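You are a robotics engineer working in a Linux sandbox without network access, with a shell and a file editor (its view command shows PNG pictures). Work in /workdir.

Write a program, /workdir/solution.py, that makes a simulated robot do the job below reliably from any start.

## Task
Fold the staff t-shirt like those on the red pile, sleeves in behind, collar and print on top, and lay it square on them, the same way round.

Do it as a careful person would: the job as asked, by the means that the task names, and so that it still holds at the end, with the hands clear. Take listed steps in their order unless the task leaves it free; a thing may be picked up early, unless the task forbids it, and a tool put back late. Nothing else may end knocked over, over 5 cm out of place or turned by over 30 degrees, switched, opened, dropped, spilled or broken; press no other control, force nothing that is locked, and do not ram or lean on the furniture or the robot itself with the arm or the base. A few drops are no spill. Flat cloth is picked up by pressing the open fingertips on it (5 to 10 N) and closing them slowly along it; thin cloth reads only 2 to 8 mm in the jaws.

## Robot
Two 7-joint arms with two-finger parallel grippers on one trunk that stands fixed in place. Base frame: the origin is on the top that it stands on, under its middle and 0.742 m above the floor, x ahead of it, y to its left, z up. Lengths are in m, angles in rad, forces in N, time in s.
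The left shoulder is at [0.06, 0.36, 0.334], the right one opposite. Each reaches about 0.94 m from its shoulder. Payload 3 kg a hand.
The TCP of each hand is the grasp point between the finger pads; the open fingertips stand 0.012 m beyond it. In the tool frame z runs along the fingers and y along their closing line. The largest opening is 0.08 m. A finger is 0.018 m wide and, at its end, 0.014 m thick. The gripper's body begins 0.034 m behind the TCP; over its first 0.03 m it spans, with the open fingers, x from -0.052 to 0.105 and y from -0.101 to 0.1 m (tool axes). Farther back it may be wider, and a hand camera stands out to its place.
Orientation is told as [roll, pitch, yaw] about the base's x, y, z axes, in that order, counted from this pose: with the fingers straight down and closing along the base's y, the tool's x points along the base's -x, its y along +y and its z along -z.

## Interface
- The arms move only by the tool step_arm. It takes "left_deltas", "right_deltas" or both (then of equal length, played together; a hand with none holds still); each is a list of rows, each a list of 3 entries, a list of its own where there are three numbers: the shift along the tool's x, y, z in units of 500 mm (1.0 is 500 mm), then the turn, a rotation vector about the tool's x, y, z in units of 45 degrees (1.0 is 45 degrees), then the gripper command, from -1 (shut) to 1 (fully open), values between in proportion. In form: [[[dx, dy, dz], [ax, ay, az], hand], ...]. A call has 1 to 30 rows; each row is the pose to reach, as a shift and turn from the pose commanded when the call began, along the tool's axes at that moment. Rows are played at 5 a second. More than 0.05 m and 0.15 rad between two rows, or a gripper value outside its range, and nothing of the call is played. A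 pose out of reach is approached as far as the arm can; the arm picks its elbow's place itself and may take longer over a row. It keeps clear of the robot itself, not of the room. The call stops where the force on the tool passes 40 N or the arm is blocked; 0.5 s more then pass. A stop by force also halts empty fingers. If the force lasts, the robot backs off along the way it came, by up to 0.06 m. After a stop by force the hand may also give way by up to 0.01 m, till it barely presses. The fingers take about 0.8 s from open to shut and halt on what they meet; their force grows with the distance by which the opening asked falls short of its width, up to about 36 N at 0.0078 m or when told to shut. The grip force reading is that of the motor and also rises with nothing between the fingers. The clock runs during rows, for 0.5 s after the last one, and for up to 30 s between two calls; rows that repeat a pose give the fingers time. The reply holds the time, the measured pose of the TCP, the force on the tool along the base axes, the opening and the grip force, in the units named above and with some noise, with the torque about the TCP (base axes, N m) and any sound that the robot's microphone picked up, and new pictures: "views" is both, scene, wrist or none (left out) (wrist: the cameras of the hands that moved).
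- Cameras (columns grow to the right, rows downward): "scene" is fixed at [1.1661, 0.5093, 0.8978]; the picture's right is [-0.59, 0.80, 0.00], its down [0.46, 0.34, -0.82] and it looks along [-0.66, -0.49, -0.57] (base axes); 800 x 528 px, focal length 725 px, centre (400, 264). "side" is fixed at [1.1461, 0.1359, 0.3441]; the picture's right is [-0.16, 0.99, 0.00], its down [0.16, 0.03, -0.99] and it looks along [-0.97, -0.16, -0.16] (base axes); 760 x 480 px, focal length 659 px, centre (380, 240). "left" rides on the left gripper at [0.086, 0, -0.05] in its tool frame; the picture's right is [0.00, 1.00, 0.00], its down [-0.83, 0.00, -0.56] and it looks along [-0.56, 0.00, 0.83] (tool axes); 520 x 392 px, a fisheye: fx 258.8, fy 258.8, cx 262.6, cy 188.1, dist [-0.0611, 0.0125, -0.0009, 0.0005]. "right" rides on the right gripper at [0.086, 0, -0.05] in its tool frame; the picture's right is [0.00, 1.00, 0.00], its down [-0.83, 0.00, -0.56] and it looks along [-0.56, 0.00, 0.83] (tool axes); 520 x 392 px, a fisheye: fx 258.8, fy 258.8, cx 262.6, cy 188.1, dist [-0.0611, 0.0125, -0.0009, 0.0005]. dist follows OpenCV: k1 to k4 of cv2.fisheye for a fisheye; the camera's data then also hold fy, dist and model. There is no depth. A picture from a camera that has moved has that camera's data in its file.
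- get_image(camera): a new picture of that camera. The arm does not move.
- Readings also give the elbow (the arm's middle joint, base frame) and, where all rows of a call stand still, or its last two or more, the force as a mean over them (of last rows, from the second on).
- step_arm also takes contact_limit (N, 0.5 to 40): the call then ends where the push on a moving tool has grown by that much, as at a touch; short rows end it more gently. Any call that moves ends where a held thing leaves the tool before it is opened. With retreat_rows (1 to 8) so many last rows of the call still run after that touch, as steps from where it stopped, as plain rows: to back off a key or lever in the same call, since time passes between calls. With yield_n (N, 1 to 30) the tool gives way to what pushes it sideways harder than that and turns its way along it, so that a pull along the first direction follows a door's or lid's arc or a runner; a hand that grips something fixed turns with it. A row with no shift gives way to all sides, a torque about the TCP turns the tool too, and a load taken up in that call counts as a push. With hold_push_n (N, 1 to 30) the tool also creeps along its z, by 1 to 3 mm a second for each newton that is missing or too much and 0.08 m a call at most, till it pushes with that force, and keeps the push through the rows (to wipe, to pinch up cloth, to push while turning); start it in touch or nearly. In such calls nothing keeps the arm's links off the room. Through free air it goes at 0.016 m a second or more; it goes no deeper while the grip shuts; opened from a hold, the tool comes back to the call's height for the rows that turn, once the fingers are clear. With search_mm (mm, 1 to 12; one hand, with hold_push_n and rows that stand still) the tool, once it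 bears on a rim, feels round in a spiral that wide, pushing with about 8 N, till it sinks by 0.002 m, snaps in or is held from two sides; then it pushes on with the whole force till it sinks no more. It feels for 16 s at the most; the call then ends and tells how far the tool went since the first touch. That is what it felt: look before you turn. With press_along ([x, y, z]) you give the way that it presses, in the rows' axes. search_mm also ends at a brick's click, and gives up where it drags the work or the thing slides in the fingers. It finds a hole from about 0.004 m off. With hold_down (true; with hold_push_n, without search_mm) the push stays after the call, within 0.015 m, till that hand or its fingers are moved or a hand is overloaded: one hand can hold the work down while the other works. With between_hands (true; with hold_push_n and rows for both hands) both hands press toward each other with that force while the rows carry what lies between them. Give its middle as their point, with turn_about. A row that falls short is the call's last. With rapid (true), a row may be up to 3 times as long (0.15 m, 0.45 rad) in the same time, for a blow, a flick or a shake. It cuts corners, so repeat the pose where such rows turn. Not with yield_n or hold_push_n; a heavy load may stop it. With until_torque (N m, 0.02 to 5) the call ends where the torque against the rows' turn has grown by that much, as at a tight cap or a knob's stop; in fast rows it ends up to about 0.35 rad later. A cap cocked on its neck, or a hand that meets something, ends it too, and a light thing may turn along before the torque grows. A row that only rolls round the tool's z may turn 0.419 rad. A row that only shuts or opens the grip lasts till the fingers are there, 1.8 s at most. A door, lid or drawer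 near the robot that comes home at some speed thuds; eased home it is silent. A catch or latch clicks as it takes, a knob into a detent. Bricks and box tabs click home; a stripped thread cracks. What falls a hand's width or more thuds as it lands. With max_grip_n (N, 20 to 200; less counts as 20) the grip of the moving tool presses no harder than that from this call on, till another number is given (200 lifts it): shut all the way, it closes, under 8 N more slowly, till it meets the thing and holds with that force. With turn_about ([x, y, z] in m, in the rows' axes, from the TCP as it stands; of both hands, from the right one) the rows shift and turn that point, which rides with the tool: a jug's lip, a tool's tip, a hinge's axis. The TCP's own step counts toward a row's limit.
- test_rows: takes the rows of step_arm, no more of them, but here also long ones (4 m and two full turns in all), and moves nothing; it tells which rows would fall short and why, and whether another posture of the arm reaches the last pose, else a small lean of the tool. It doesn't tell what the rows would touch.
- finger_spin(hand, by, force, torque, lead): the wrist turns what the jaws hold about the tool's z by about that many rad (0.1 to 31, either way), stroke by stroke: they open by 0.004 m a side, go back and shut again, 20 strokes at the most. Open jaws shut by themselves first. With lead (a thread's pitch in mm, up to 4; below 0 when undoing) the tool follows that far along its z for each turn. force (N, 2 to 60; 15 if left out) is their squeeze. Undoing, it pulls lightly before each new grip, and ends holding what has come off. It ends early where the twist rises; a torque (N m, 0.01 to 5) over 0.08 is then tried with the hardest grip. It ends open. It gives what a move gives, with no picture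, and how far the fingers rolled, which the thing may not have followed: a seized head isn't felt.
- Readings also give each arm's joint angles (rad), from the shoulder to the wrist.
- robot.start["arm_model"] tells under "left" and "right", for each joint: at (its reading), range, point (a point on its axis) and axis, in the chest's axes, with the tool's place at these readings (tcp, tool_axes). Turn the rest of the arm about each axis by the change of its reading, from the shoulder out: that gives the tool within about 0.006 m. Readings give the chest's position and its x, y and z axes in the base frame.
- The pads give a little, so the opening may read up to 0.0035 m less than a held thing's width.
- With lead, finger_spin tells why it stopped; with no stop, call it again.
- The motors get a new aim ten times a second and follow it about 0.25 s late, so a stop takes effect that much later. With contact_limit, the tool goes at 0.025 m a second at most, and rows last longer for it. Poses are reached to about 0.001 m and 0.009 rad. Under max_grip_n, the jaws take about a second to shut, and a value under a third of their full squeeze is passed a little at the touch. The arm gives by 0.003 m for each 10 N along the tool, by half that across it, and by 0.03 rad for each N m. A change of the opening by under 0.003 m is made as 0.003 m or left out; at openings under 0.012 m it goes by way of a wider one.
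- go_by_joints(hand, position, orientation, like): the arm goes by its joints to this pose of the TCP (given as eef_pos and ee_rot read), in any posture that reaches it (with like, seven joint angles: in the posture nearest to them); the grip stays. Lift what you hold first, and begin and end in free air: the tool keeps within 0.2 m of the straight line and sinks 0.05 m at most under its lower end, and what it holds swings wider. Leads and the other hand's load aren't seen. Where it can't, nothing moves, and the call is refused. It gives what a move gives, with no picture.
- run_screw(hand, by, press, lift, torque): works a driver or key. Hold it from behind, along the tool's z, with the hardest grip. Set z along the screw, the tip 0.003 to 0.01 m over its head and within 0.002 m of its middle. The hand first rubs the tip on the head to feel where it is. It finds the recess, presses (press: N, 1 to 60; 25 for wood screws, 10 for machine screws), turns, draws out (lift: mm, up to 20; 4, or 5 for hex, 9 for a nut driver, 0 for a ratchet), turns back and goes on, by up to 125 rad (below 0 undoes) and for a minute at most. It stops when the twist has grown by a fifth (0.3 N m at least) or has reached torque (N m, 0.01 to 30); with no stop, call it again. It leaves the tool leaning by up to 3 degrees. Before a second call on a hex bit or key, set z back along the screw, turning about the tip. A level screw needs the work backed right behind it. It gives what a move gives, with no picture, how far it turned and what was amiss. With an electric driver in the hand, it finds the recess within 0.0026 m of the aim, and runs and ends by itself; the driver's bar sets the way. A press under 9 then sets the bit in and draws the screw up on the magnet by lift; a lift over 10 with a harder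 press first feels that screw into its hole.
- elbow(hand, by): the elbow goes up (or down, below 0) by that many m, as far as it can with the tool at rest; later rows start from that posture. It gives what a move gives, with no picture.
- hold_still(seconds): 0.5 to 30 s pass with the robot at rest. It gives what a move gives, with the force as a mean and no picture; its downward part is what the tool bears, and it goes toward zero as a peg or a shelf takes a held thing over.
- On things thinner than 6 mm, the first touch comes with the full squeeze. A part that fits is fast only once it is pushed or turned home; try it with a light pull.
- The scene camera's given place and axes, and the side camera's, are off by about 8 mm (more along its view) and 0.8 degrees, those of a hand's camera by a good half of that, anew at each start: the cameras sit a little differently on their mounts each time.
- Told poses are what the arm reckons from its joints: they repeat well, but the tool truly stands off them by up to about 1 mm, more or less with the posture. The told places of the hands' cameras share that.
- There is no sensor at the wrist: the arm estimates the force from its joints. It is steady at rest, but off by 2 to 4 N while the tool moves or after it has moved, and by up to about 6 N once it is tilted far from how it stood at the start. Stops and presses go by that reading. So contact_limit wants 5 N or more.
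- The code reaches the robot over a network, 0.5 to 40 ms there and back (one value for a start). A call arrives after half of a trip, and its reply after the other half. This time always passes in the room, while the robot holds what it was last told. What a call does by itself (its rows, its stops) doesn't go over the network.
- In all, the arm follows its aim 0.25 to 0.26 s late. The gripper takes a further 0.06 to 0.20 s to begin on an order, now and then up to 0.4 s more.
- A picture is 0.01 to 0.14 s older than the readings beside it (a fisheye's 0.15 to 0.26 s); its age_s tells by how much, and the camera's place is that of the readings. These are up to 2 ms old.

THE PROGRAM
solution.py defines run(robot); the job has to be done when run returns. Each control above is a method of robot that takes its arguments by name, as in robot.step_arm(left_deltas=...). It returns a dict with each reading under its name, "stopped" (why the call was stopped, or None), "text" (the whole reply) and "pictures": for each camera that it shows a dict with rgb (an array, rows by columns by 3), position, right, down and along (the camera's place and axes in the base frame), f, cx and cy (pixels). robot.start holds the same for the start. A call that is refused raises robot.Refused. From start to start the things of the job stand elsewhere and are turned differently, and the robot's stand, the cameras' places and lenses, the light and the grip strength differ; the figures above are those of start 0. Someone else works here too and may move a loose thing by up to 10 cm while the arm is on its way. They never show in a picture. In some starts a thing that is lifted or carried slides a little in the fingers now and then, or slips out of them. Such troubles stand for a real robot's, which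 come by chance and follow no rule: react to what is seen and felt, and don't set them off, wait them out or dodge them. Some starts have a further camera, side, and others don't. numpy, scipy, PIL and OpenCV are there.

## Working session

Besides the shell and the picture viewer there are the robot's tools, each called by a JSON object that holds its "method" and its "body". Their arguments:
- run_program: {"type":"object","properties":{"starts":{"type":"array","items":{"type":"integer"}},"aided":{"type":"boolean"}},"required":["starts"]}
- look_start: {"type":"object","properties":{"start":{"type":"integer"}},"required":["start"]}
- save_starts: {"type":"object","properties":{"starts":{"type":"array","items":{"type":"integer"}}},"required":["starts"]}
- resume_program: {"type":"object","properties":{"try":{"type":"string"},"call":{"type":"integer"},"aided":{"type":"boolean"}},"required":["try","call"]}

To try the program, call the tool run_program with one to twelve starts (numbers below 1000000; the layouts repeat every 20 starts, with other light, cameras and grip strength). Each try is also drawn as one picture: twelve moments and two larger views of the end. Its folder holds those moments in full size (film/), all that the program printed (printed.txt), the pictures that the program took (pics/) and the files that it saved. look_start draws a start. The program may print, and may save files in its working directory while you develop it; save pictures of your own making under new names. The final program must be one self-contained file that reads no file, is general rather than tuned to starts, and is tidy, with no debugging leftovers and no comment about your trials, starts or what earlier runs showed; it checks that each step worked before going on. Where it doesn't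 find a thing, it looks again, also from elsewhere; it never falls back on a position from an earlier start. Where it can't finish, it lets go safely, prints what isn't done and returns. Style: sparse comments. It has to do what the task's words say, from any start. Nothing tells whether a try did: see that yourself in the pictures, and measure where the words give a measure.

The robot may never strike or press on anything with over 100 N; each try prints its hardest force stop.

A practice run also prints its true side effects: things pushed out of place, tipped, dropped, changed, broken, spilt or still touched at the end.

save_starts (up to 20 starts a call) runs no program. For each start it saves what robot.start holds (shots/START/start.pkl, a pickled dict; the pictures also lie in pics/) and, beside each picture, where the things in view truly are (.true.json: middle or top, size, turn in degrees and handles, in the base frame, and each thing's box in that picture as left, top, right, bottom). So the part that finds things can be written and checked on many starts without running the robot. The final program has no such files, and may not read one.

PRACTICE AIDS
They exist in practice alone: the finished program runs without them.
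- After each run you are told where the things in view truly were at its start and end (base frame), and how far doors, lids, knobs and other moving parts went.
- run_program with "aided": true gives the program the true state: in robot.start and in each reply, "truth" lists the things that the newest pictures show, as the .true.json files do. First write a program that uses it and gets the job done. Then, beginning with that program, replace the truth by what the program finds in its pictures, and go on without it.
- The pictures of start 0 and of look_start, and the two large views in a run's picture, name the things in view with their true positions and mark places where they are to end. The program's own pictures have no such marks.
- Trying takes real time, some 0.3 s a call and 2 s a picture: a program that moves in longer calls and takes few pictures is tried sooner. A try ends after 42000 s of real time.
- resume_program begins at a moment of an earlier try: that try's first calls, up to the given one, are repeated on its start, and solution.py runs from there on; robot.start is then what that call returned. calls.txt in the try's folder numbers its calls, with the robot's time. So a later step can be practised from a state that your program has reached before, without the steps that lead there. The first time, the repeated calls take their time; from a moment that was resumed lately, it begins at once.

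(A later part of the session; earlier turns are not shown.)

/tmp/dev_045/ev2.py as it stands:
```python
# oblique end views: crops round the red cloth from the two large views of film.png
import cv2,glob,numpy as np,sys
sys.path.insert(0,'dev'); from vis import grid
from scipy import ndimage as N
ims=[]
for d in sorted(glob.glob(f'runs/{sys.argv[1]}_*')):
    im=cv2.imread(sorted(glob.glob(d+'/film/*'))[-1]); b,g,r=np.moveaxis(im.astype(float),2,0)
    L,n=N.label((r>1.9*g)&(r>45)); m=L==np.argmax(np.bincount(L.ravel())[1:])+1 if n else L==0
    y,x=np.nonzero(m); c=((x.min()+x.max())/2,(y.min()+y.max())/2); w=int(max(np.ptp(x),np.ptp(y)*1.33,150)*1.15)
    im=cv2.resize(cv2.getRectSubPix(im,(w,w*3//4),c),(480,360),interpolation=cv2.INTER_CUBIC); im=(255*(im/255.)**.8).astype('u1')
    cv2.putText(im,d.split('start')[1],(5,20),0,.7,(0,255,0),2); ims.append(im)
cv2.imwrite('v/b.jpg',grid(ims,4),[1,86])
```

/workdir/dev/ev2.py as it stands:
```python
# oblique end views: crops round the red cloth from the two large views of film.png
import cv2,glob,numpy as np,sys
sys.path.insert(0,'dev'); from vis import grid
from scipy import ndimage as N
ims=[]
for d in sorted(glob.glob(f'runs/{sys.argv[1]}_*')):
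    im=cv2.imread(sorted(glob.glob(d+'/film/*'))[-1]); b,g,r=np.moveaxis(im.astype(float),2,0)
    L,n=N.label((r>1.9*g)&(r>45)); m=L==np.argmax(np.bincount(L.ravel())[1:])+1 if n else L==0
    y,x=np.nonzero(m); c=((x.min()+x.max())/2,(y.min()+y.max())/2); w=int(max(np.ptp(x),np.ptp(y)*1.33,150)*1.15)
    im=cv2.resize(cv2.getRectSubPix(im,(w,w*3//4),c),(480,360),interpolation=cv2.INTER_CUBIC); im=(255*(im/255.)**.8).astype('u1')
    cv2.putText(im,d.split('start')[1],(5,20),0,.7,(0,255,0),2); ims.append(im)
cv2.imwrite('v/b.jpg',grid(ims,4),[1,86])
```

{"method": "run_program", "body": {"starts": [348163,835926,161475,720341,497513,254780,806205,573627,138889,752731,681957,319998]}}

```text
start 348163: the program ran to its end; ended at 218 s after 89 calls; force stops 0; side effects: none; picture: runs/052_start348163/film.png
truly, at the start (base frame, m): staff t-shirt middle [0.396, 0.178, 0.039], its own corners (two of the hem, then the upper outer ends) [[0.373, 0.27, 0.0], [0.417, 0.17, -0.003], [0.259, 0.237, 0.007], [0.444, 0.256, -0.003]], the middle of its top edge [0.382, 0.065, 0.0], 12% lying open; folded staff t-shirt middle [0.344, -0.167, 0.025], turned 89.0 degrees; folded staff t-shirt middle [0.349, -0.161, 0.006], turned 86.0 degrees
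truly, at the end (base frame, m): staff t-shirt middle [0.356, -0.169, 0.047], its own corners (two of the hem, then the upper outer ends) [[0.229, -0.173, 0.042], [0.232, -0.126, 0.04], [0.28, -0.204, 0.045], [0.296, -0.116, 0.036]], the middle of its top edge [0.181, -0.154, 0.037], 28% lying open; folded staff t-shirt middle [0.344, -0.167, 0.025], turned 89.0 degrees; folded staff t-shirt middle [0.349, -0.161, 0.006], turned 86.0 degrees

start 835926: the program ran to its end; ended at 228 s after 90 calls; force stops 0; side effects: none; picture: runs/052_start835926/film.png
truly, at the start (base frame, m): staff t-shirt middle [0.391, 0.128, 0.042], its own corners (two of the hem, then the upper outer ends) [[0.359, 0.216, 0.003], [0.413, 0.122, 0.0], [0.249, 0.172, 0.01], [0.431, 0.21, -0.001]], the middle of its top edge [0.389, 0.013, 0.003], 12% lying open; folded staff t-shirt middle [0.381, -0.168, 0.027], turned 103.0 degrees; folded staff t-shirt middle [0.385, -0.161, 0.008], turned 100.0 degrees
truly, at the end (base frame, m): staff t-shirt middle [0.39, -0.164, 0.048], its own corners (two of the hem, then the upper outer ends) [[0.273, -0.199, 0.039], [0.265, -0.164, 0.041], [0.331, -0.238, 0.047], [0.319, -0.112, 0.038]], the middle of its top edge [0.216, -0.198, 0.039], 28% lying open; folded staff t-shirt middle [0.381, -0.168, 0.028], turned 103.0 degrees; folded staff t-shirt middle [0.385, -0.161, 0.008], turned 100.0 degrees

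start 161475: the program ran to its end; ended at 217 s after 90 calls; force stops 0; side effects: none; picture: runs/052_start161475/film.png
truly, at the start (base frame, m): staff t-shirt middle [0.374, 0.199, 0.042], its own corners (two of the hem, then the upper outer ends) [[0.345, 0.288, 0.003], [0.395, 0.192, 0.0], [0.233, 0.248, 0.01], [0.417, 0.28, -0.001]], the middle of its top edge [0.368, 0.085, 0.003], 12% lying open; folded staff t-shirt middle [0.329, -0.141, 0.028], turned 117.0 degrees; folded staff t-shirt middle [0.331, -0.133, 0.008], turned 115.0 degrees
truly, at the end (base frame, m): staff t-shirt middle [0.337, -0.135, 0.049], its own corners (two of the hem, then the upper outer ends) [[0.225, -0.206, 0.039], [0.202, -0.153, 0.04], [0.296, -0.208, 0.053], [0.257, -0.106, 0.042]], the middle of its top edge [0.179, -0.211, 0.039], 28% lying open; folded staff t-shirt middle [0.329, -0.141, 0.028], turned 117.0 degrees; folded staff t-shirt middle [0.331, -0.133, 0.008], turned 115.0 degrees

start 720341: the program ran to its end; ended at 229 s after 89 calls; force stops 0; side effects: none; picture: runs/052_start720341/film.png
truly, at the start (base frame, m): staff t-shirt middle [0.405, 0.124, 0.041], its own corners (two of the hem, then the upper outer ends) [[0.392, 0.218, 0.002], [0.424, 0.114, -0.001], [0.276, 0.2, 0.009], [0.462, 0.196, -0.001]], the middle of its top edge [0.377, 0.013, 0.002], 12% lying open; folded staff t-shirt middle [0.348, -0.192, 0.027], turned 82.0 degrees; folded staff t-shirt middle [0.355, -0.187, 0.007], turned 79.0 degrees
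truly, at the end (base frame, m): staff t-shirt middle [0.354, -0.197, 0.048], its own corners (two of the hem, then the upper outer ends) [[0.239, -0.167, 0.038], [0.248, -0.141, 0.042], [0.287, -0.221, 0.058], [0.306, -0.127, 0.038]], the middle of its top edge [0.21, -0.174, 0.038], 29% lying open; folded staff t-shirt middle [0.348, -0.192, 0.027], turned 82.0 degrees; folded staff t-shirt middle [0.355, -0.187, 0.007], turned 79.0 degrees

start 497513: the program ran to its end; ended at 228 s after 90 calls; force stops 0; side effects: none; picture: runs/052_start497513/film.png
truly, at the start (base frame, m): staff t-shirt middle [0.41, 0.085, 0.042], its own corners (two of the hem, then the upper outer ends) [[0.388, 0.177, 0.003], [0.43, 0.077, 0.0], [0.274, 0.146, 0.01], [0.459, 0.162, -0.001]], the middle of its top edge [0.394, -0.028, 0.003], 12% lying open; folded staff t-shirt middle [0.373, -0.202, 0.027], turned 98.0 degrees; folded staff t-shirt middle [0.378, -0.196, 0.008], turned 95.0 degrees
truly, at the end (base frame, m): staff t-shirt middle [0.386, -0.2, 0.048], its own corners (two of the hem, then the upper outer ends) [[0.27, -0.218, 0.039], [0.256, -0.161, 0.042], [0.317, -0.261, 0.048], [0.318, -0.151, 0.038]], the middle of its top edge [0.215, -0.224, 0.039], 28% lying open; folded staff t-shirt middle [0.373, -0.202, 0.027], turned 98.0 degrees; folded staff t-shirt middle [0.378, -0.196, 0.008], turned 95.0 degrees

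start 254780: the program ran to its end; ended at 227 s after 90 calls; force stops 0; side effects: none; picture: runs/052_start254780/film.png
truly, at the start (base frame, m): staff t-shirt middle [0.384, 0.086, 0.035], its own corners (two of the hem, then the upper outer ends) [[0.415, -0.004, -0.004], [0.363, 0.092, -0.007], [0.526, 0.038, 0.003], [0.343, 0.004, -0.008]], the middle of its top edge [0.389, 0.2, -0.004], 12% lying open; folded staff t-shirt middle [0.425, -0.239, 0.021], turned 107.0 degrees; folded staff t-shirt middle [0.428, -0.232, 0.001], turned 104.0 degrees
truly, at the end (base frame, m): staff t-shirt middle [0.437, -0.234, 0.041], its own corners (two of the hem, then the upper outer ends) [[0.338, -0.279, 0.034], [0.3, -0.227, 0.036], [0.377, -0.29, 0.047], [0.367, -0.203, 0.031]], the middle of its top edge [0.262, -0.275, 0.032], 29% lying open; folded staff t-shirt middle [0.425, -0.239, 0.021], turned 107.0 degrees; folded staff t-shirt middle [0.428, -0.232, 0.001], turned 104.0 degrees

start 806205: the program ran to its end; ended at 263 s after 100 calls; force stops 0; side effects: none; picture: runs/052_start806205/film.png
truly, at the start (base frame, m): staff t-shirt middle [0.421, -0.047, 0.035], its own corners (two of the hem, then the upper outer ends) [[0.351, 0.016, -0.004], [0.443, -0.042, -0.008], [0.274, -0.074, 0.002], [0.418, 0.045, -0.008]], the middle of its top edge [0.472, -0.149, -0.004], 12% lying open; folded staff t-shirt middle [0.56, -0.357, 0.02], turned 132.0 degrees; folded staff t-shirt middle [0.56, -0.349, 0.001], turned 130.0 degrees
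truly, at the end (base frame, m): staff t-shirt middle [0.56, -0.352, 0.041], its own corners (two of the hem, then the upper outer ends) [[0.482, -0.413, 0.031], [0.431, -0.402, 0.035], [0.537, -0.443, 0.039], [0.487, -0.348, 0.031]], the middle of its top edge [0.422, -0.467, 0.032], 29% lying open

start 573627: the program ran to its end; ended at 270 s after 100 calls; force stops 0; side effects: none; picture: runs/052_start573627/film.png
truly, at the start (base frame, m): staff t-shirt middle [0.398, -0.067, 0.04], its own corners (two of the hem, then the upper outer ends) [[0.471, -0.126, 0.0], [0.377, -0.073, -0.003], [0.543, -0.032, 0.007], [0.406, -0.158, -0.003]], the middle of its top edge [0.341, 0.033, 0.001], 12% lying open; folded staff t-shirt middle [0.58, -0.358, 0.025], turned 154.0 degrees; folded staff t-shirt middle [0.577, -0.35, 0.006], turned 152.0 degrees
truly, at the end (base frame, m): staff t-shirt middle [0.58, -0.35, 0.047], its own corners (two of the hem, then the upper outer ends) [[0.545, -0.493, 0.044], [0.492, -0.436, 0.041], [0.586, -0.435, 0.055], [0.506, -0.37, 0.036]], the middle of its top edge [0.51, -0.511, 0.037], 27% lying open

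start 138889: the program ran to its end; ended at 216 s after 87 calls; force stops 0; side effects: none; picture: runs/052_start138889/film.png
truly, at the start (base frame, m): staff t-shirt middle [0.424, 0.104, 0.036], its own corners (two of the hem, then the upper outer ends) [[0.421, 0.198, -0.003], [0.442, 0.092, -0.006], [0.303, 0.192, 0.004], [0.488, 0.169, -0.006]], the middle of its top edge [0.384, -0.004, -0.003], 12% lying open; folded staff t-shirt middle [0.355, -0.214, 0.022], turned 81.0 degrees; folded staff t-shirt middle [0.361, -0.209, 0.002], turned 79.0 degrees
truly, at the end (base frame, m): staff t-shirt middle [0.378, -0.22, 0.043], its own corners (two of the hem, then the upper outer ends) [[0.282, -0.189, 0.037], [0.256, -0.161, 0.036], [0.302, -0.243, 0.047], [0.338, -0.147, 0.033]], the middle of its top edge [0.192, -0.192, 0.034], 29% lying open; folded staff t-shirt middle [0.355, -0.214, 0.022], turned 81.0 degrees; folded staff t-shirt middle [0.361, -0.209, 0.002], turned 79.0 degrees

start 752731: the program ran to its end; ended at 220 s after 88 calls; force stops 0; side effects: none; picture: runs/052_start752731/film.png
truly, at the start (base frame, m): staff t-shirt middle [0.383, 0.114, 0.043], its own corners (two of the hem, then the upper outer ends) [[0.414, 0.025, 0.004], [0.362, 0.12, 0.001], [0.525, 0.066, 0.011], [0.341, 0.033, 0.0]], the middle of its top edge [0.389, 0.229, 0.004], 12% lying open; folded staff t-shirt middle [0.383, -0.163, 0.029], turned 105.0 degrees; folded staff t-shirt middle [0.387, -0.156, 0.009], turned 102.0 degrees
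truly, at the end (base frame, m): staff t-shirt middle [0.4, -0.158, 0.05], its own corners (two of the hem, then the upper outer ends) [[0.272, -0.192, 0.041], [0.279, -0.162, 0.043], [0.347, -0.197, 0.054], [0.335, -0.113, 0.039]], the middle of its top edge [0.229, -0.204, 0.04], 28% lying open; folded staff t-shirt middle [0.383, -0.163, 0.029], turned 105.0 degrees; folded staff t-shirt middle [0.387, -0.155, 0.009], turned 102.0 degrees

start 681957: the program ran to its end; ended at 278 s after 105 calls; force stops 0; side effects: none; picture: runs/052_start681957/film.png
truly, at the start (base frame, m): staff t-shirt middle [0.408, -0.066, 0.036], its own corners (two of the hem, then the upper outer ends) [[0.485, -0.121, -0.003], [0.388, -0.074, -0.006], [0.551, -0.023, 0.004], [0.422, -0.157, -0.007]], the middle of its top edge [0.346, 0.03, -0.003], 12% lying open; folded staff t-shirt middle [0.623, -0.375, 0.022], turned 131.0 degrees; folded staff t-shirt middle [0.623, -0.367, 0.002], turned 129.0 degrees
truly, at the end (base frame, m): staff t-shirt middle [0.614, -0.372, 0.045], its own corners (two of the hem, then the upper outer ends) [[0.521, -0.413, 0.033], [0.476, -0.394, 0.042], [0.589, -0.444, 0.054], [0.562, -0.372, 0.033]], the middle of its top edge [0.479, -0.484, 0.033], 28% lying open

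start 319998: the program ran to its end; ended at 261 s after 99 calls; force stops 0; side effects: none; picture: runs/052_start319998/film.png
truly, at the start (base frame, m): staff t-shirt middle [0.444, 0.007, 0.036], its own corners (two of the hem, then the upper outer ends) [[0.387, 0.083, -0.003], [0.466, 0.008, -0.006], [0.294, 0.009, 0.004], [0.459, 0.097, -0.007]], the middle of its top edge [0.474, -0.103, -0.003], 12% lying open; folded staff t-shirt middle [0.515, -0.31, 0.022], turned 128.0 degrees
truly, at the end (base frame, m): staff t-shirt middle [0.519, -0.3, 0.043], its own corners (two of the hem, then the upper outer ends) [[0.442, -0.371, 0.035], [0.402, -0.343, 0.037], [0.498, -0.396, 0.041], [0.439, -0.299, 0.033]], the middle of its top edge [0.365, -0.403, 0.033], 29% lying open
```

```bash
cd /workdir && cat >> dev/pilez.txt <<'E'
348163 .025
835926 .027
161475 .028
720341 .027
497513 .027
254780 .021
806205 .020
573627 .025
138889 .022
752731 .029
681957 .022
319998 .022
E
python3 dev/ev.py 052 && python3 dev/ev2.py 052
```

```text
138889 pile [13.5 13.5 16.7 17.4] beyond L R far collar: max [0.5 0.8 2.  1.1] median [ 0.3  0.5  0.9 -0.3]
161475 pile [13.6 13.6 16.9 17.9] beyond L R far collar: max [1.3 1.  0.2 1.6] median [ 0.2  0.8 -0.5 -0.7]
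254780 pile [13.4 13.4 16.8 17.2] beyond L R far collar: max [0.9 0.8 0.8 1. ] median [0.7 0.6 0.1 0.1]
   pushed [-0.2  2. ] 5 back [-0.8  0.2] 1
319998p pile [13.6 13.7 16.9 17.6] beyond L R far collar: max [1.  0.5 0.7 1.1] median [0.4 0.4 0.4 0.1]
348163 pile [13.7 13.7 17.  18. ] beyond L R far collar: max [0.5 1.1 0.7 0.6] median [ 0.2  0.9  0.1 -0.5]
497513 pile [13.4 13.4 16.8 17.4] beyond L R far collar: max [0.7 0.7 0.5 1.1] median [ 0.4  0.6 -0.2 -0.3]
   pushed [-0.3  2.4] 6 back [-1.   0.2] -1
573627p pile [13.4 13.4 16.8 17.5] beyond L R far collar: max [0.5 0.3 0.4 0.5] median [ 0.4  0.1 -0.4 -0.5]
   pushed [-1.5 10.2] 21 back [-2.7  1. ] -6
681957p pile [13.8 13.8 17.2 18.4] beyond L R far collar: max [ 1.3  0.6  0.4 -0.4] median [ 1.   0.2 -0.1 -1.4]
720341 pile [13.7 13.7 17.  17.8] beyond L R far collar: max [ 0.6  1.3 -0.2  1.4] median [ 0.3  1.  -0.6  0.6]
752731 pile [13.4 13.4 16.7 17.2] beyond L R far collar: max [0.8 0.7 0.2 1.1] median [ 0.4  0.7 -0.1 -0.7]
   pushed [-0.6  6. ] 14 back [-1.2  0.2] -1
806205p pile [13.8 13.8 17.1 18.2] beyond L R far collar: max [1.  0.9 2.4 0.5] median [ 0.7  0.6  1.2 -1.4]
835926 pile [13.6 13.6 16.8 17.6] beyond L R far collar: max [1.  0.8 0.  1.6] median [ 0.6  0.1 -0.6  0. ]
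```

View /workdir/v/a.jpg

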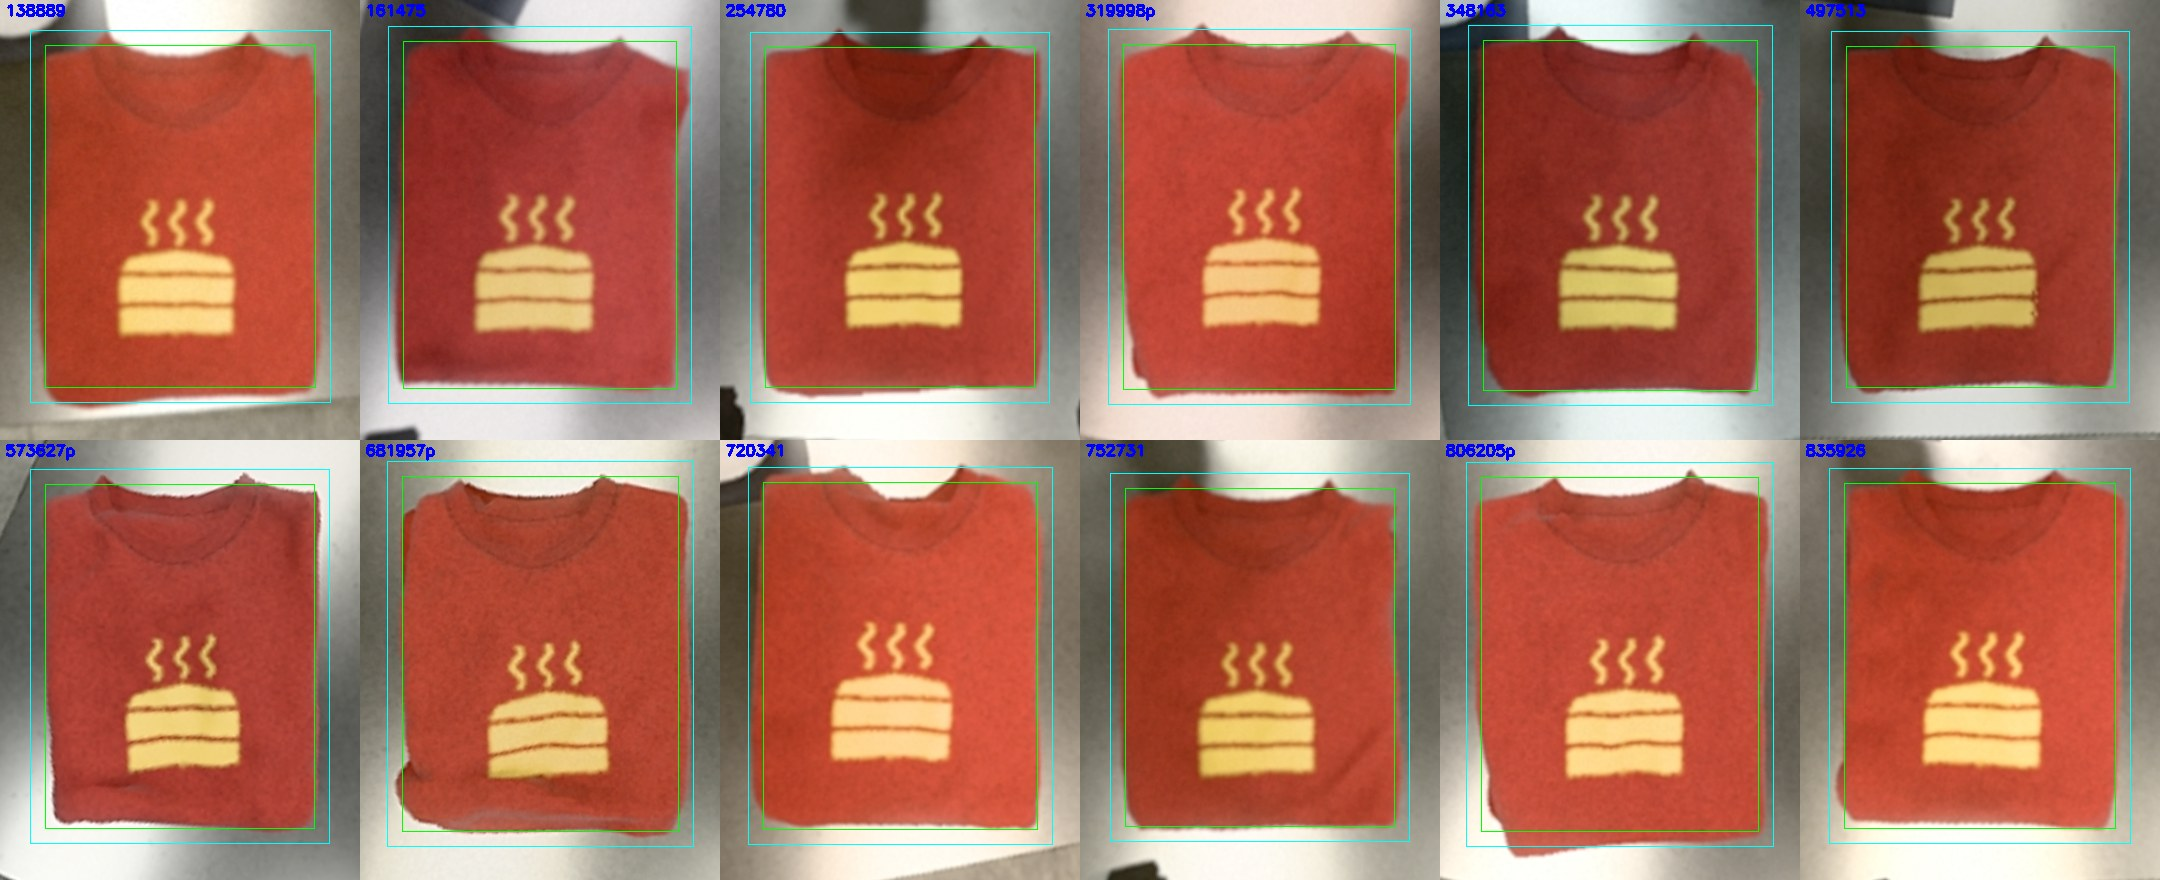

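View /workdir/v/b.jpg

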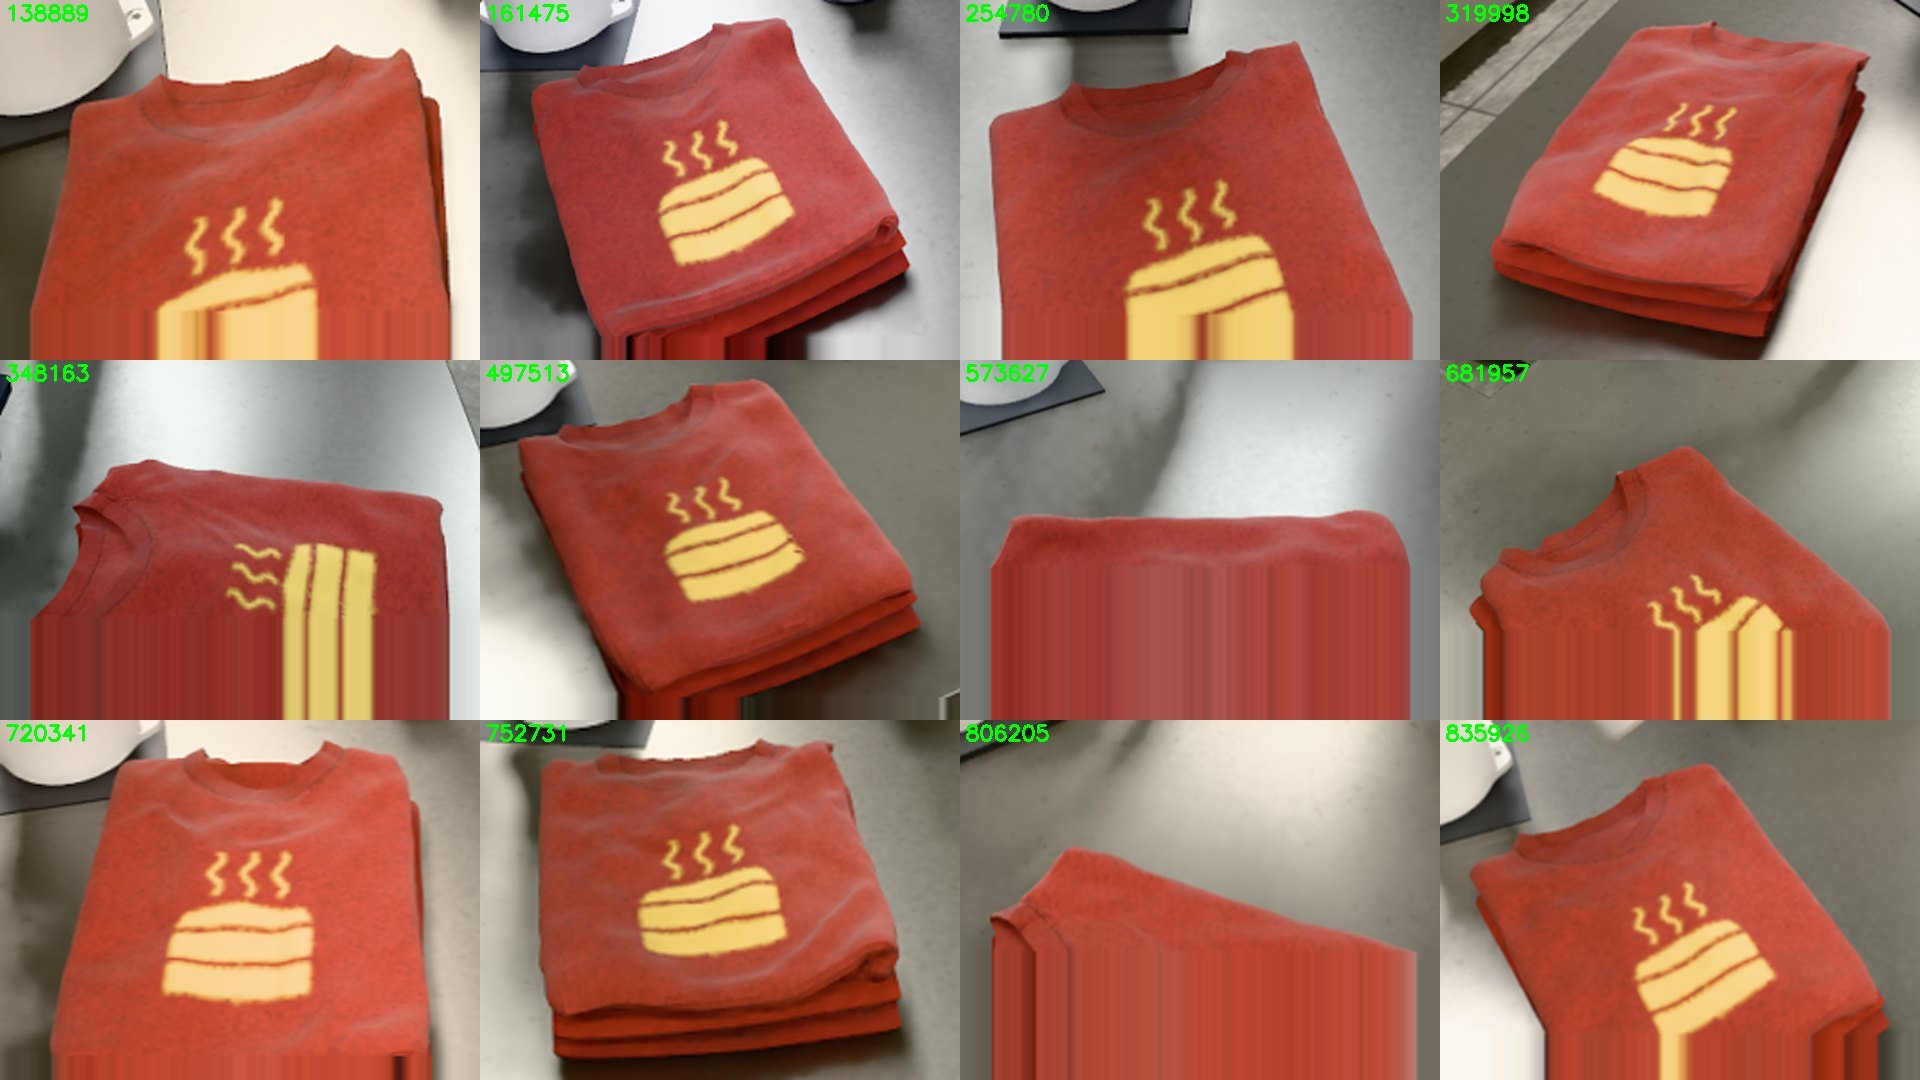

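{"method": "run_program", "body": {"starts": [427302,93164,615848,284570,769032,551294,187716,942659,376435,508923,864146,129377]}}

```text
start 427302: the program ran to its end; ended at 219 s after 88 calls; force stops 0; side effects: none; picture: runs/053_start427302/film.png
truly, at the start (base frame, m): staff t-shirt middle [0.311, 0.008, 0.039], its own corners (two of the hem, then the upper outer ends) [[0.233, 0.062, 0.0], [0.331, 0.015, -0.003], [0.168, -0.036, 0.007], [0.297, 0.098, -0.004]], the middle of its top edge [0.374, -0.088, 0.0], 12% lying open; folded staff t-shirt middle [0.545, -0.277, 0.024], turned 153.0 degrees; folded staff t-shirt middle [0.542, -0.27, 0.005], turned 150.0 degrees
truly, at the end (base frame, m): staff t-shirt middle [0.551, -0.256, 0.045], its own corners (two of the hem, then the upper outer ends) [[0.497, -0.352, 0.036], [0.456, -0.355, 0.039], [0.548, -0.336, 0.044], [0.476, -0.268, 0.035]], the middle of its top edge [0.469, -0.42, 0.036], 29% lying open; folded staff t-shirt middle [0.545, -0.277, 0.024], turned 153.0 degrees; folded staff t-shirt middle [0.542, -0.27, 0.005], turned 150.0 degrees

start 93164: the program ran to its end; ended at 224 s after 90 calls; force stops 0; side effects: none; picture: runs/053_start93164/film.png
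truly, at the start (base frame, m): staff t-shirt middle [0.311, -0.072, 0.036], its own corners (two of the hem, then the upper outer ends) [[0.378, -0.138, -0.003], [0.29, -0.076, -0.006], [0.459, -0.052, 0.004], [0.31, -0.163, -0.006]], the middle of its top edge [0.265, 0.033, -0.003], 12% lying open; folded staff t-shirt middle [0.505, -0.331, 0.022], turned 145.0 degrees; folded staff t-shirt middle [0.503, -0.323, 0.003], turned 142.0 degrees
truly, at the end (base frame, m): staff t-shirt middle [0.512, -0.311, 0.042], its own corners (two of the hem, then the upper outer ends) [[0.458, -0.42, 0.033], [0.415, -0.404, 0.036], [0.519, -0.412, 0.041], [0.437, -0.321, 0.033]], the middle of its top edge [0.414, -0.463, 0.034], 29% lying open; folded staff t-shirt middle [0.504, -0.331, 0.022], turned 145.0 degrees; folded staff t-shirt middle [0.503, -0.323, 0.003], turned 142.0 degrees

start 615848: the program ran to its end; ended at 223 s after 92 calls; force stops 0; side effects: none; picture: runs/053_start615848/film.png
truly, at the start (base frame, m): staff t-shirt middle [0.376, 0.064, 0.037], its own corners (two of the hem, then the upper outer ends) [[0.398, -0.028, -0.002], [0.356, 0.072, -0.005], [0.512, 0.002, 0.005], [0.327, -0.013, -0.005]], the middle of its top edge [0.393, 0.177, -0.002], 12% lying open; folded staff t-shirt middle [0.399, -0.299, 0.023], turned 89.0 degrees; folded staff t-shirt middle [0.404, -0.293, 0.004], turned 87.0 degrees
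truly, at the end (base frame, m): staff t-shirt middle [0.413, -0.299, 0.045], its own corners (two of the hem, then the upper outer ends) [[0.304, -0.301, 0.034], [0.286, -0.263, 0.037], [0.339, -0.362, 0.043], [0.356, -0.247, 0.034]], the middle of its top edge [0.23, -0.286, 0.035], 28% lying open; folded staff t-shirt middle [0.398, -0.299, 0.023], turned 89.0 degrees; folded staff t-shirt middle [0.404, -0.293, 0.004], turned 87.0 degrees

start 284570: the program ran to its end; ended at 264 s after 100 calls; force stops 0; side effects: none; picture: runs/053_start284570/film.png
truly, at the start (base frame, m): staff t-shirt middle [0.314, 0.011, 0.037], its own corners (two of the hem, then the upper outer ends) [[0.237, 0.065, -0.002], [0.335, 0.018, -0.005], [0.172, -0.034, 0.005], [0.3, 0.101, -0.006]], the middle of its top edge [0.377, -0.085, -0.002], 12% lying open; folded staff t-shirt middle [0.54, -0.328, 0.023], turned 136.0 degrees; folded staff t-shirt middle [0.539, -0.32, 0.003], turned 134.0 degrees
truly, at the end (base frame, m): staff t-shirt middle [0.542, -0.319, 0.044], its own corners (two of the hem, then the upper outer ends) [[0.462, -0.41, 0.036], [0.435, -0.384, 0.041], [0.526, -0.387, 0.041], [0.451, -0.32, 0.033]], the middle of its top edge [0.412, -0.447, 0.034], 29% lying open

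start 769032: the program ran to its end; ended at 215 s after 88 calls; force stops 0; side effects: none; picture: runs/053_start769032/film.png
truly, at the start (base frame, m): staff t-shirt middle [0.333, 0.055, 0.039], its own corners (two of the hem, then the upper outer ends) [[0.25, 0.102, 0.0], [0.353, 0.065, -0.003], [0.195, -0.002, 0.007], [0.31, 0.144, -0.004]], the middle of its top edge [0.405, -0.034, 0.0], 12% lying open; folded staff t-shirt middle [0.595, -0.189, 0.025], turned 155.0 degrees; folded staff t-shirt middle [0.592, -0.182, 0.005], turned 152.0 degrees
truly, at the end (base frame, m): staff t-shirt middle [0.597, -0.179, 0.046], its own corners (two of the hem, then the upper outer ends) [[0.537, -0.278, 0.036], [0.536, -0.262, 0.052], [0.623, -0.26, 0.047], [0.519, -0.235, 0.036]], the middle of its top edge [0.523, -0.345, 0.036], 29% lying open; folded staff t-shirt middle [0.595, -0.189, 0.025], turned 155.0 degrees; folded staff t-shirt middle [0.592, -0.182, 0.005], turned 152.0 degrees

start 551294: the program ran to its end; ended at 215 s after 88 calls; force stops 0; side effects: none; picture: runs/053_start551294/film.png
truly, at the start (base frame, m): staff t-shirt middle [0.43, 0.113, 0.041], its own corners (two of the hem, then the upper outer ends) [[0.424, 0.207, 0.002], [0.448, 0.101, -0.001], [0.306, 0.197, 0.009], [0.492, 0.18, -0.001]], the middle of its top edge [0.394, 0.004, 0.002], 12% lying open; folded staff t-shirt middle [0.341, -0.23, 0.027], turned 102.0 degrees; folded staff t-shirt middle [0.345, -0.223, 0.007], turned 99.0 degrees
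truly, at the end (base frame, m): staff t-shirt middle [0.354, -0.228, 0.049], its own corners (two of the hem, then the upper outer ends) [[0.242, -0.233, 0.046], [0.227, -0.219, 0.042], [0.293, -0.297, 0.046], [0.286, -0.185, 0.038]], the middle of its top edge [0.176, -0.254, 0.039], 28% lying open; folded staff t-shirt middle [0.341, -0.23, 0.027], turned 102.0 degrees; folded staff t-shirt middle [0.345, -0.223, 0.007], turned 99.0 degrees

start 187716: the program ran to its end; ended at 218 s after 88 calls; force stops 0; side effects: none; picture: runs/053_start187716/film.png
truly, at the start (base frame, m): staff t-shirt middle [0.303, 0.069, 0.042], its own corners (two of the hem, then the upper outer ends) [[0.219, 0.112, 0.003], [0.322, 0.079, 0.0], [0.167, 0.006, 0.01], [0.277, 0.157, -0.001]], the middle of its top edge [0.378, -0.017, 0.003], 12% lying open; folded staff t-shirt middle [0.558, -0.231, 0.027], turned 157.0 degrees; folded staff t-shirt middle [0.555, -0.224, 0.008], turned 154.0 degrees
truly, at the end (base frame, m): staff t-shirt middle [0.558, -0.219, 0.048], its own corners (two of the hem, then the upper outer ends) [[0.532, -0.354, 0.039], [0.478, -0.321, 0.041], [0.567, -0.293, 0.047], [0.483, -0.255, 0.038]], the middle of its top edge [0.485, -0.381, 0.039], 28% lying open; folded staff t-shirt middle [0.558, -0.231, 0.027], turned 157.0 degrees; folded staff t-shirt middle [0.555, -0.224, 0.008], turned 154.0 degrees

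start 942659: the program ran to its end; ended at 229 s after 90 calls; force stops 0; side effects: none; picture: runs/053_start942659/film.png
truly, at the start (base frame, m): staff t-shirt middle [0.495, 0.132, 0.042], its own corners (two of the hem, then the upper outer ends) [[0.491, 0.227, 0.003], [0.514, 0.12, 0.0], [0.373, 0.218, 0.01], [0.558, 0.199, -0.001]], the middle of its top edge [0.458, 0.024, 0.003], 12% lying open; folded staff t-shirt middle [0.357, -0.151, 0.027], turned 90.0 degrees; folded staff t-shirt middle [0.362, -0.145, 0.008], turned 88.0 degrees
truly, at the end (base frame, m): staff t-shirt middle [0.371, -0.154, 0.049], its own corners (two of the hem, then the upper outer ends) [[0.259, -0.129, 0.047], [0.255, -0.119, 0.042], [0.322, -0.188, 0.061], [0.337, -0.124, 0.038]], the middle of its top edge [0.192, -0.161, 0.039], 29% lying open; folded staff t-shirt middle [0.357, -0.151, 0.027], turned 90.0 degrees; folded staff t-shirt middle [0.362, -0.145, 0.008], turned 88.0 degrees

start 376435: the program ran to its end; ended at 215 s after 90 calls; force stops 0; side effects: none; picture: runs/053_start376435/film.png
truly, at the start (base frame, m): staff t-shirt middle [0.374, 0.199, 0.036], its own corners (two of the hem, then the upper outer ends) [[0.345, 0.288, -0.003], [0.395, 0.192, -0.006], [0.233, 0.248, 0.004], [0.417, 0.28, -0.006]], the middle of its top edge [0.368, 0.085, -0.003], 12% lying open; folded staff t-shirt middle [0.329, -0.141, 0.022], turned 117.0 degrees; folded staff t-shirt middle [0.331, -0.133, 0.003], turned 115.0 degrees
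truly, at the end (base frame, m): staff t-shirt middle [0.341, -0.136, 0.043], its own corners (two of the hem, then the upper outer ends) [[0.234, -0.169, 0.033], [0.214, -0.156, 0.037], [0.298, -0.216, 0.045], [0.271, -0.101, 0.033]], the middle of its top edge [0.175, -0.214, 0.034], 29% lying open; folded staff t-shirt middle [0.329, -0.141, 0.022], turned 117.0 degrees; folded staff t-shirt middle [0.331, -0.133, 0.003], turned 115.0 degrees

start 508923: the program ran to its end; ended at 225 s after 89 calls; force stops 0; side effects: none; picture: runs/053_start508923/film.png
truly, at the start (base frame, m): staff t-shirt middle [0.396, 0.178, 0.043], its own corners (two of the hem, then the upper outer ends) [[0.373, 0.27, 0.004], [0.417, 0.17, 0.001], [0.259, 0.237, 0.011], [0.444, 0.256, 0.0]], the middle of its top edge [0.382, 0.065, 0.004], 12% lying open; folded staff t-shirt middle [0.344, -0.167, 0.029], turned 89.0 degrees; folded staff t-shirt middle [0.349, -0.161, 0.009], turned 86.0 degrees
truly, at the end (base frame, m): staff t-shirt middle [0.357, -0.164, 0.05], its own corners (two of the hem, then the upper outer ends) [[0.248, -0.166, 0.04], [0.232, -0.136, 0.043], [0.288, -0.219, 0.062], [0.31, -0.109, 0.04]], the middle of its top edge [0.184, -0.156, 0.04], 28% lying open; folded staff t-shirt middle [0.344, -0.167, 0.029], turned 89.0 degrees; folded staff t-shirt middle [0.349, -0.161, 0.009], turned 86.0 degrees

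start 864146: the program ran to its end; ended at 232 s after 91 calls; force stops 0; side effects: none; picture: runs/053_start864146/film.png
truly, at the start (base frame, m): staff t-shirt middle [0.391, 0.128, 0.035], its own corners (two of the hem, then the upper outer ends) [[0.359, 0.216, -0.004], [0.413, 0.122, -0.007], [0.249, 0.172, 0.003], [0.431, 0.21, -0.008]], the middle of its top edge [0.389, 0.013, -0.004], 12% lying open; folded staff t-shirt middle [0.381, -0.168, 0.02], turned 103.0 degrees; folded staff t-shirt middle [0.385, -0.161, 0.001], turned 100.0 degrees
truly, at the end (base frame, m): staff t-shirt middle [0.394, -0.164, 0.042], its own corners (two of the hem, then the upper outer ends) [[0.284, -0.193, 0.033], [0.261, -0.153, 0.036], [0.341, -0.247, 0.04], [0.318, -0.116, 0.031]], the middle of its top edge [0.213, -0.195, 0.032], 28% lying open; folded staff t-shirt middle [0.381, -0.168, 0.021], turned 103.0 degrees; folded staff t-shirt middle [0.385, -0.161, 0.001], turned 100.0 degrees

start 129377: the program ran to its end; ended at 276 s after 103 calls; force stops 0; side effects: none; picture: runs/053_start129377/film.png
truly, at the start (base frame, m): staff t-shirt middle [0.408, -0.066, 0.039], its own corners (two of the hem, then the upper outer ends) [[0.485, -0.121, 0.0], [0.388, -0.074, -0.003], [0.551, -0.023, 0.007], [0.422, -0.157, -0.003]], the middle of its top edge [0.346, 0.03, 0.0], 12% lying open; folded staff t-shirt middle [0.623, -0.375, 0.025], turned 131.0 degrees; folded staff t-shirt middle [0.623, -0.367, 0.006], turned 129.0 degrees
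truly, at the end (base frame, m): staff t-shirt middle [0.608, -0.382, 0.046], its own corners (two of the hem, then the upper outer ends) [[0.516, -0.464, 0.036], [0.482, -0.427, 0.039], [0.579, -0.471, 0.044], [0.546, -0.367, 0.036]], the middle of its top edge [0.458, -0.485, 0.037], 29% lying open
```

```bash
cd /workdir && cat >> dev/pilez.txt <<'E'
427302 .024
93164 .022
615848 .023
284570 .023
769032 .025
551294 .027
187716 .027
942659 .027
376435 .022
508923 .029
864146 .020
129377 .025
E
python3 dev/ev.py 053 && python3 dev/ev2.py 053; cmp solution.py solution_051.py && grep -n '#' solution.py; grep -cE 'open\(|truth|imwrite|log\(.[a-z]+.,' solution.py
```

```text
   pushed [-1.5  9.9] 22 back [-3.   0.3] -4
129377p pile [13.4 13.4 16.8 17.3] beyond L R far collar: max [1.  1.2 0.6 1.2] median [ 0.4  0.8  0.3 -0.3]
187716 pile [13.5 13.5 16.8 17.5] beyond L R far collar: max [0.9 0.4 0.2 1.4] median [ 0.4  0.2 -0.2 -0.2]
   pushed [-0.4  2.9] 7 back [-0.8  0.2] 0
284570p pile [13.7 13.7 17.  18. ] beyond L R far collar: max [0.5 0.2 1.5 0.6] median [ 0.2  0.1  0.9 -0.8]
376435 pile [14.  14.  17.2 18.2] beyond L R far collar: max [0.6 1.3 0.3 1.6] median [0.3 1.1 0.1 0.2]
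427302 pile [13.6 13.8 17.  17.8] beyond L R far collar: max [0.6 0.2 2.  1. ] median [ 0.4  0.   0.8 -0.7]
508923 pile [13.6 13.7 17.  17.9] beyond L R far collar: max [ 1.   0.3 -0.1  0.4] median [ 0.7  0.2 -0.4 -0.7]
551294 pile [13.7 13.8 17.1 18.1] beyond L R far collar: max [0.2 0.2 0.8 1.1] median [ 0.1  0.1  0.3 -0.2]
615848 pile [13.6 13.7 17.  17.8] beyond L R far collar: max [1.1 0.7 0.7 1. ] median [ 0.5  0.5  0.4 -0.2]
769032 pile [13.4 13.4 16.7 17.2] beyond L R far collar: max [0.9 0.4 0.7 1.2] median [ 0.4  0.3  0.1 -0. ]
864146 pile [13.6 13.7 17.  18. ] beyond L R far collar: max [0.5 0.3 0.8 1.6] median [0.2 0.1 0.3 0.2]
93164 pile [13.4 13.5 16.8 17.5] beyond L R far collar: max [1.  0.5 1.6 0.9] median [ 0.7  0.1  0.4 -0.8]
942659 pile [13.4 13.4 16.8 17.6] beyond L R far collar: max [0.9 1.8 0.3 1.2] median [ 0.7  1.6  0.1 -0.3]
757:            # Seen from well below, the outlines do not tell where the corner is.
880:        # Swept the wrong way round, the shirt lies wide with a plain edge where the collar should be.
903:        # The loosened fingers stroke the sleeve's pleat off the shoulder.
958:            # Face down, its right side lies on the left.
965:        # A slant between collar and print is more shear than turn.
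989:        # The right hand is turned a little so that the collar does not curl under.
1038:        # A shirt that lies spread or halved gets one more try from there.
0
```

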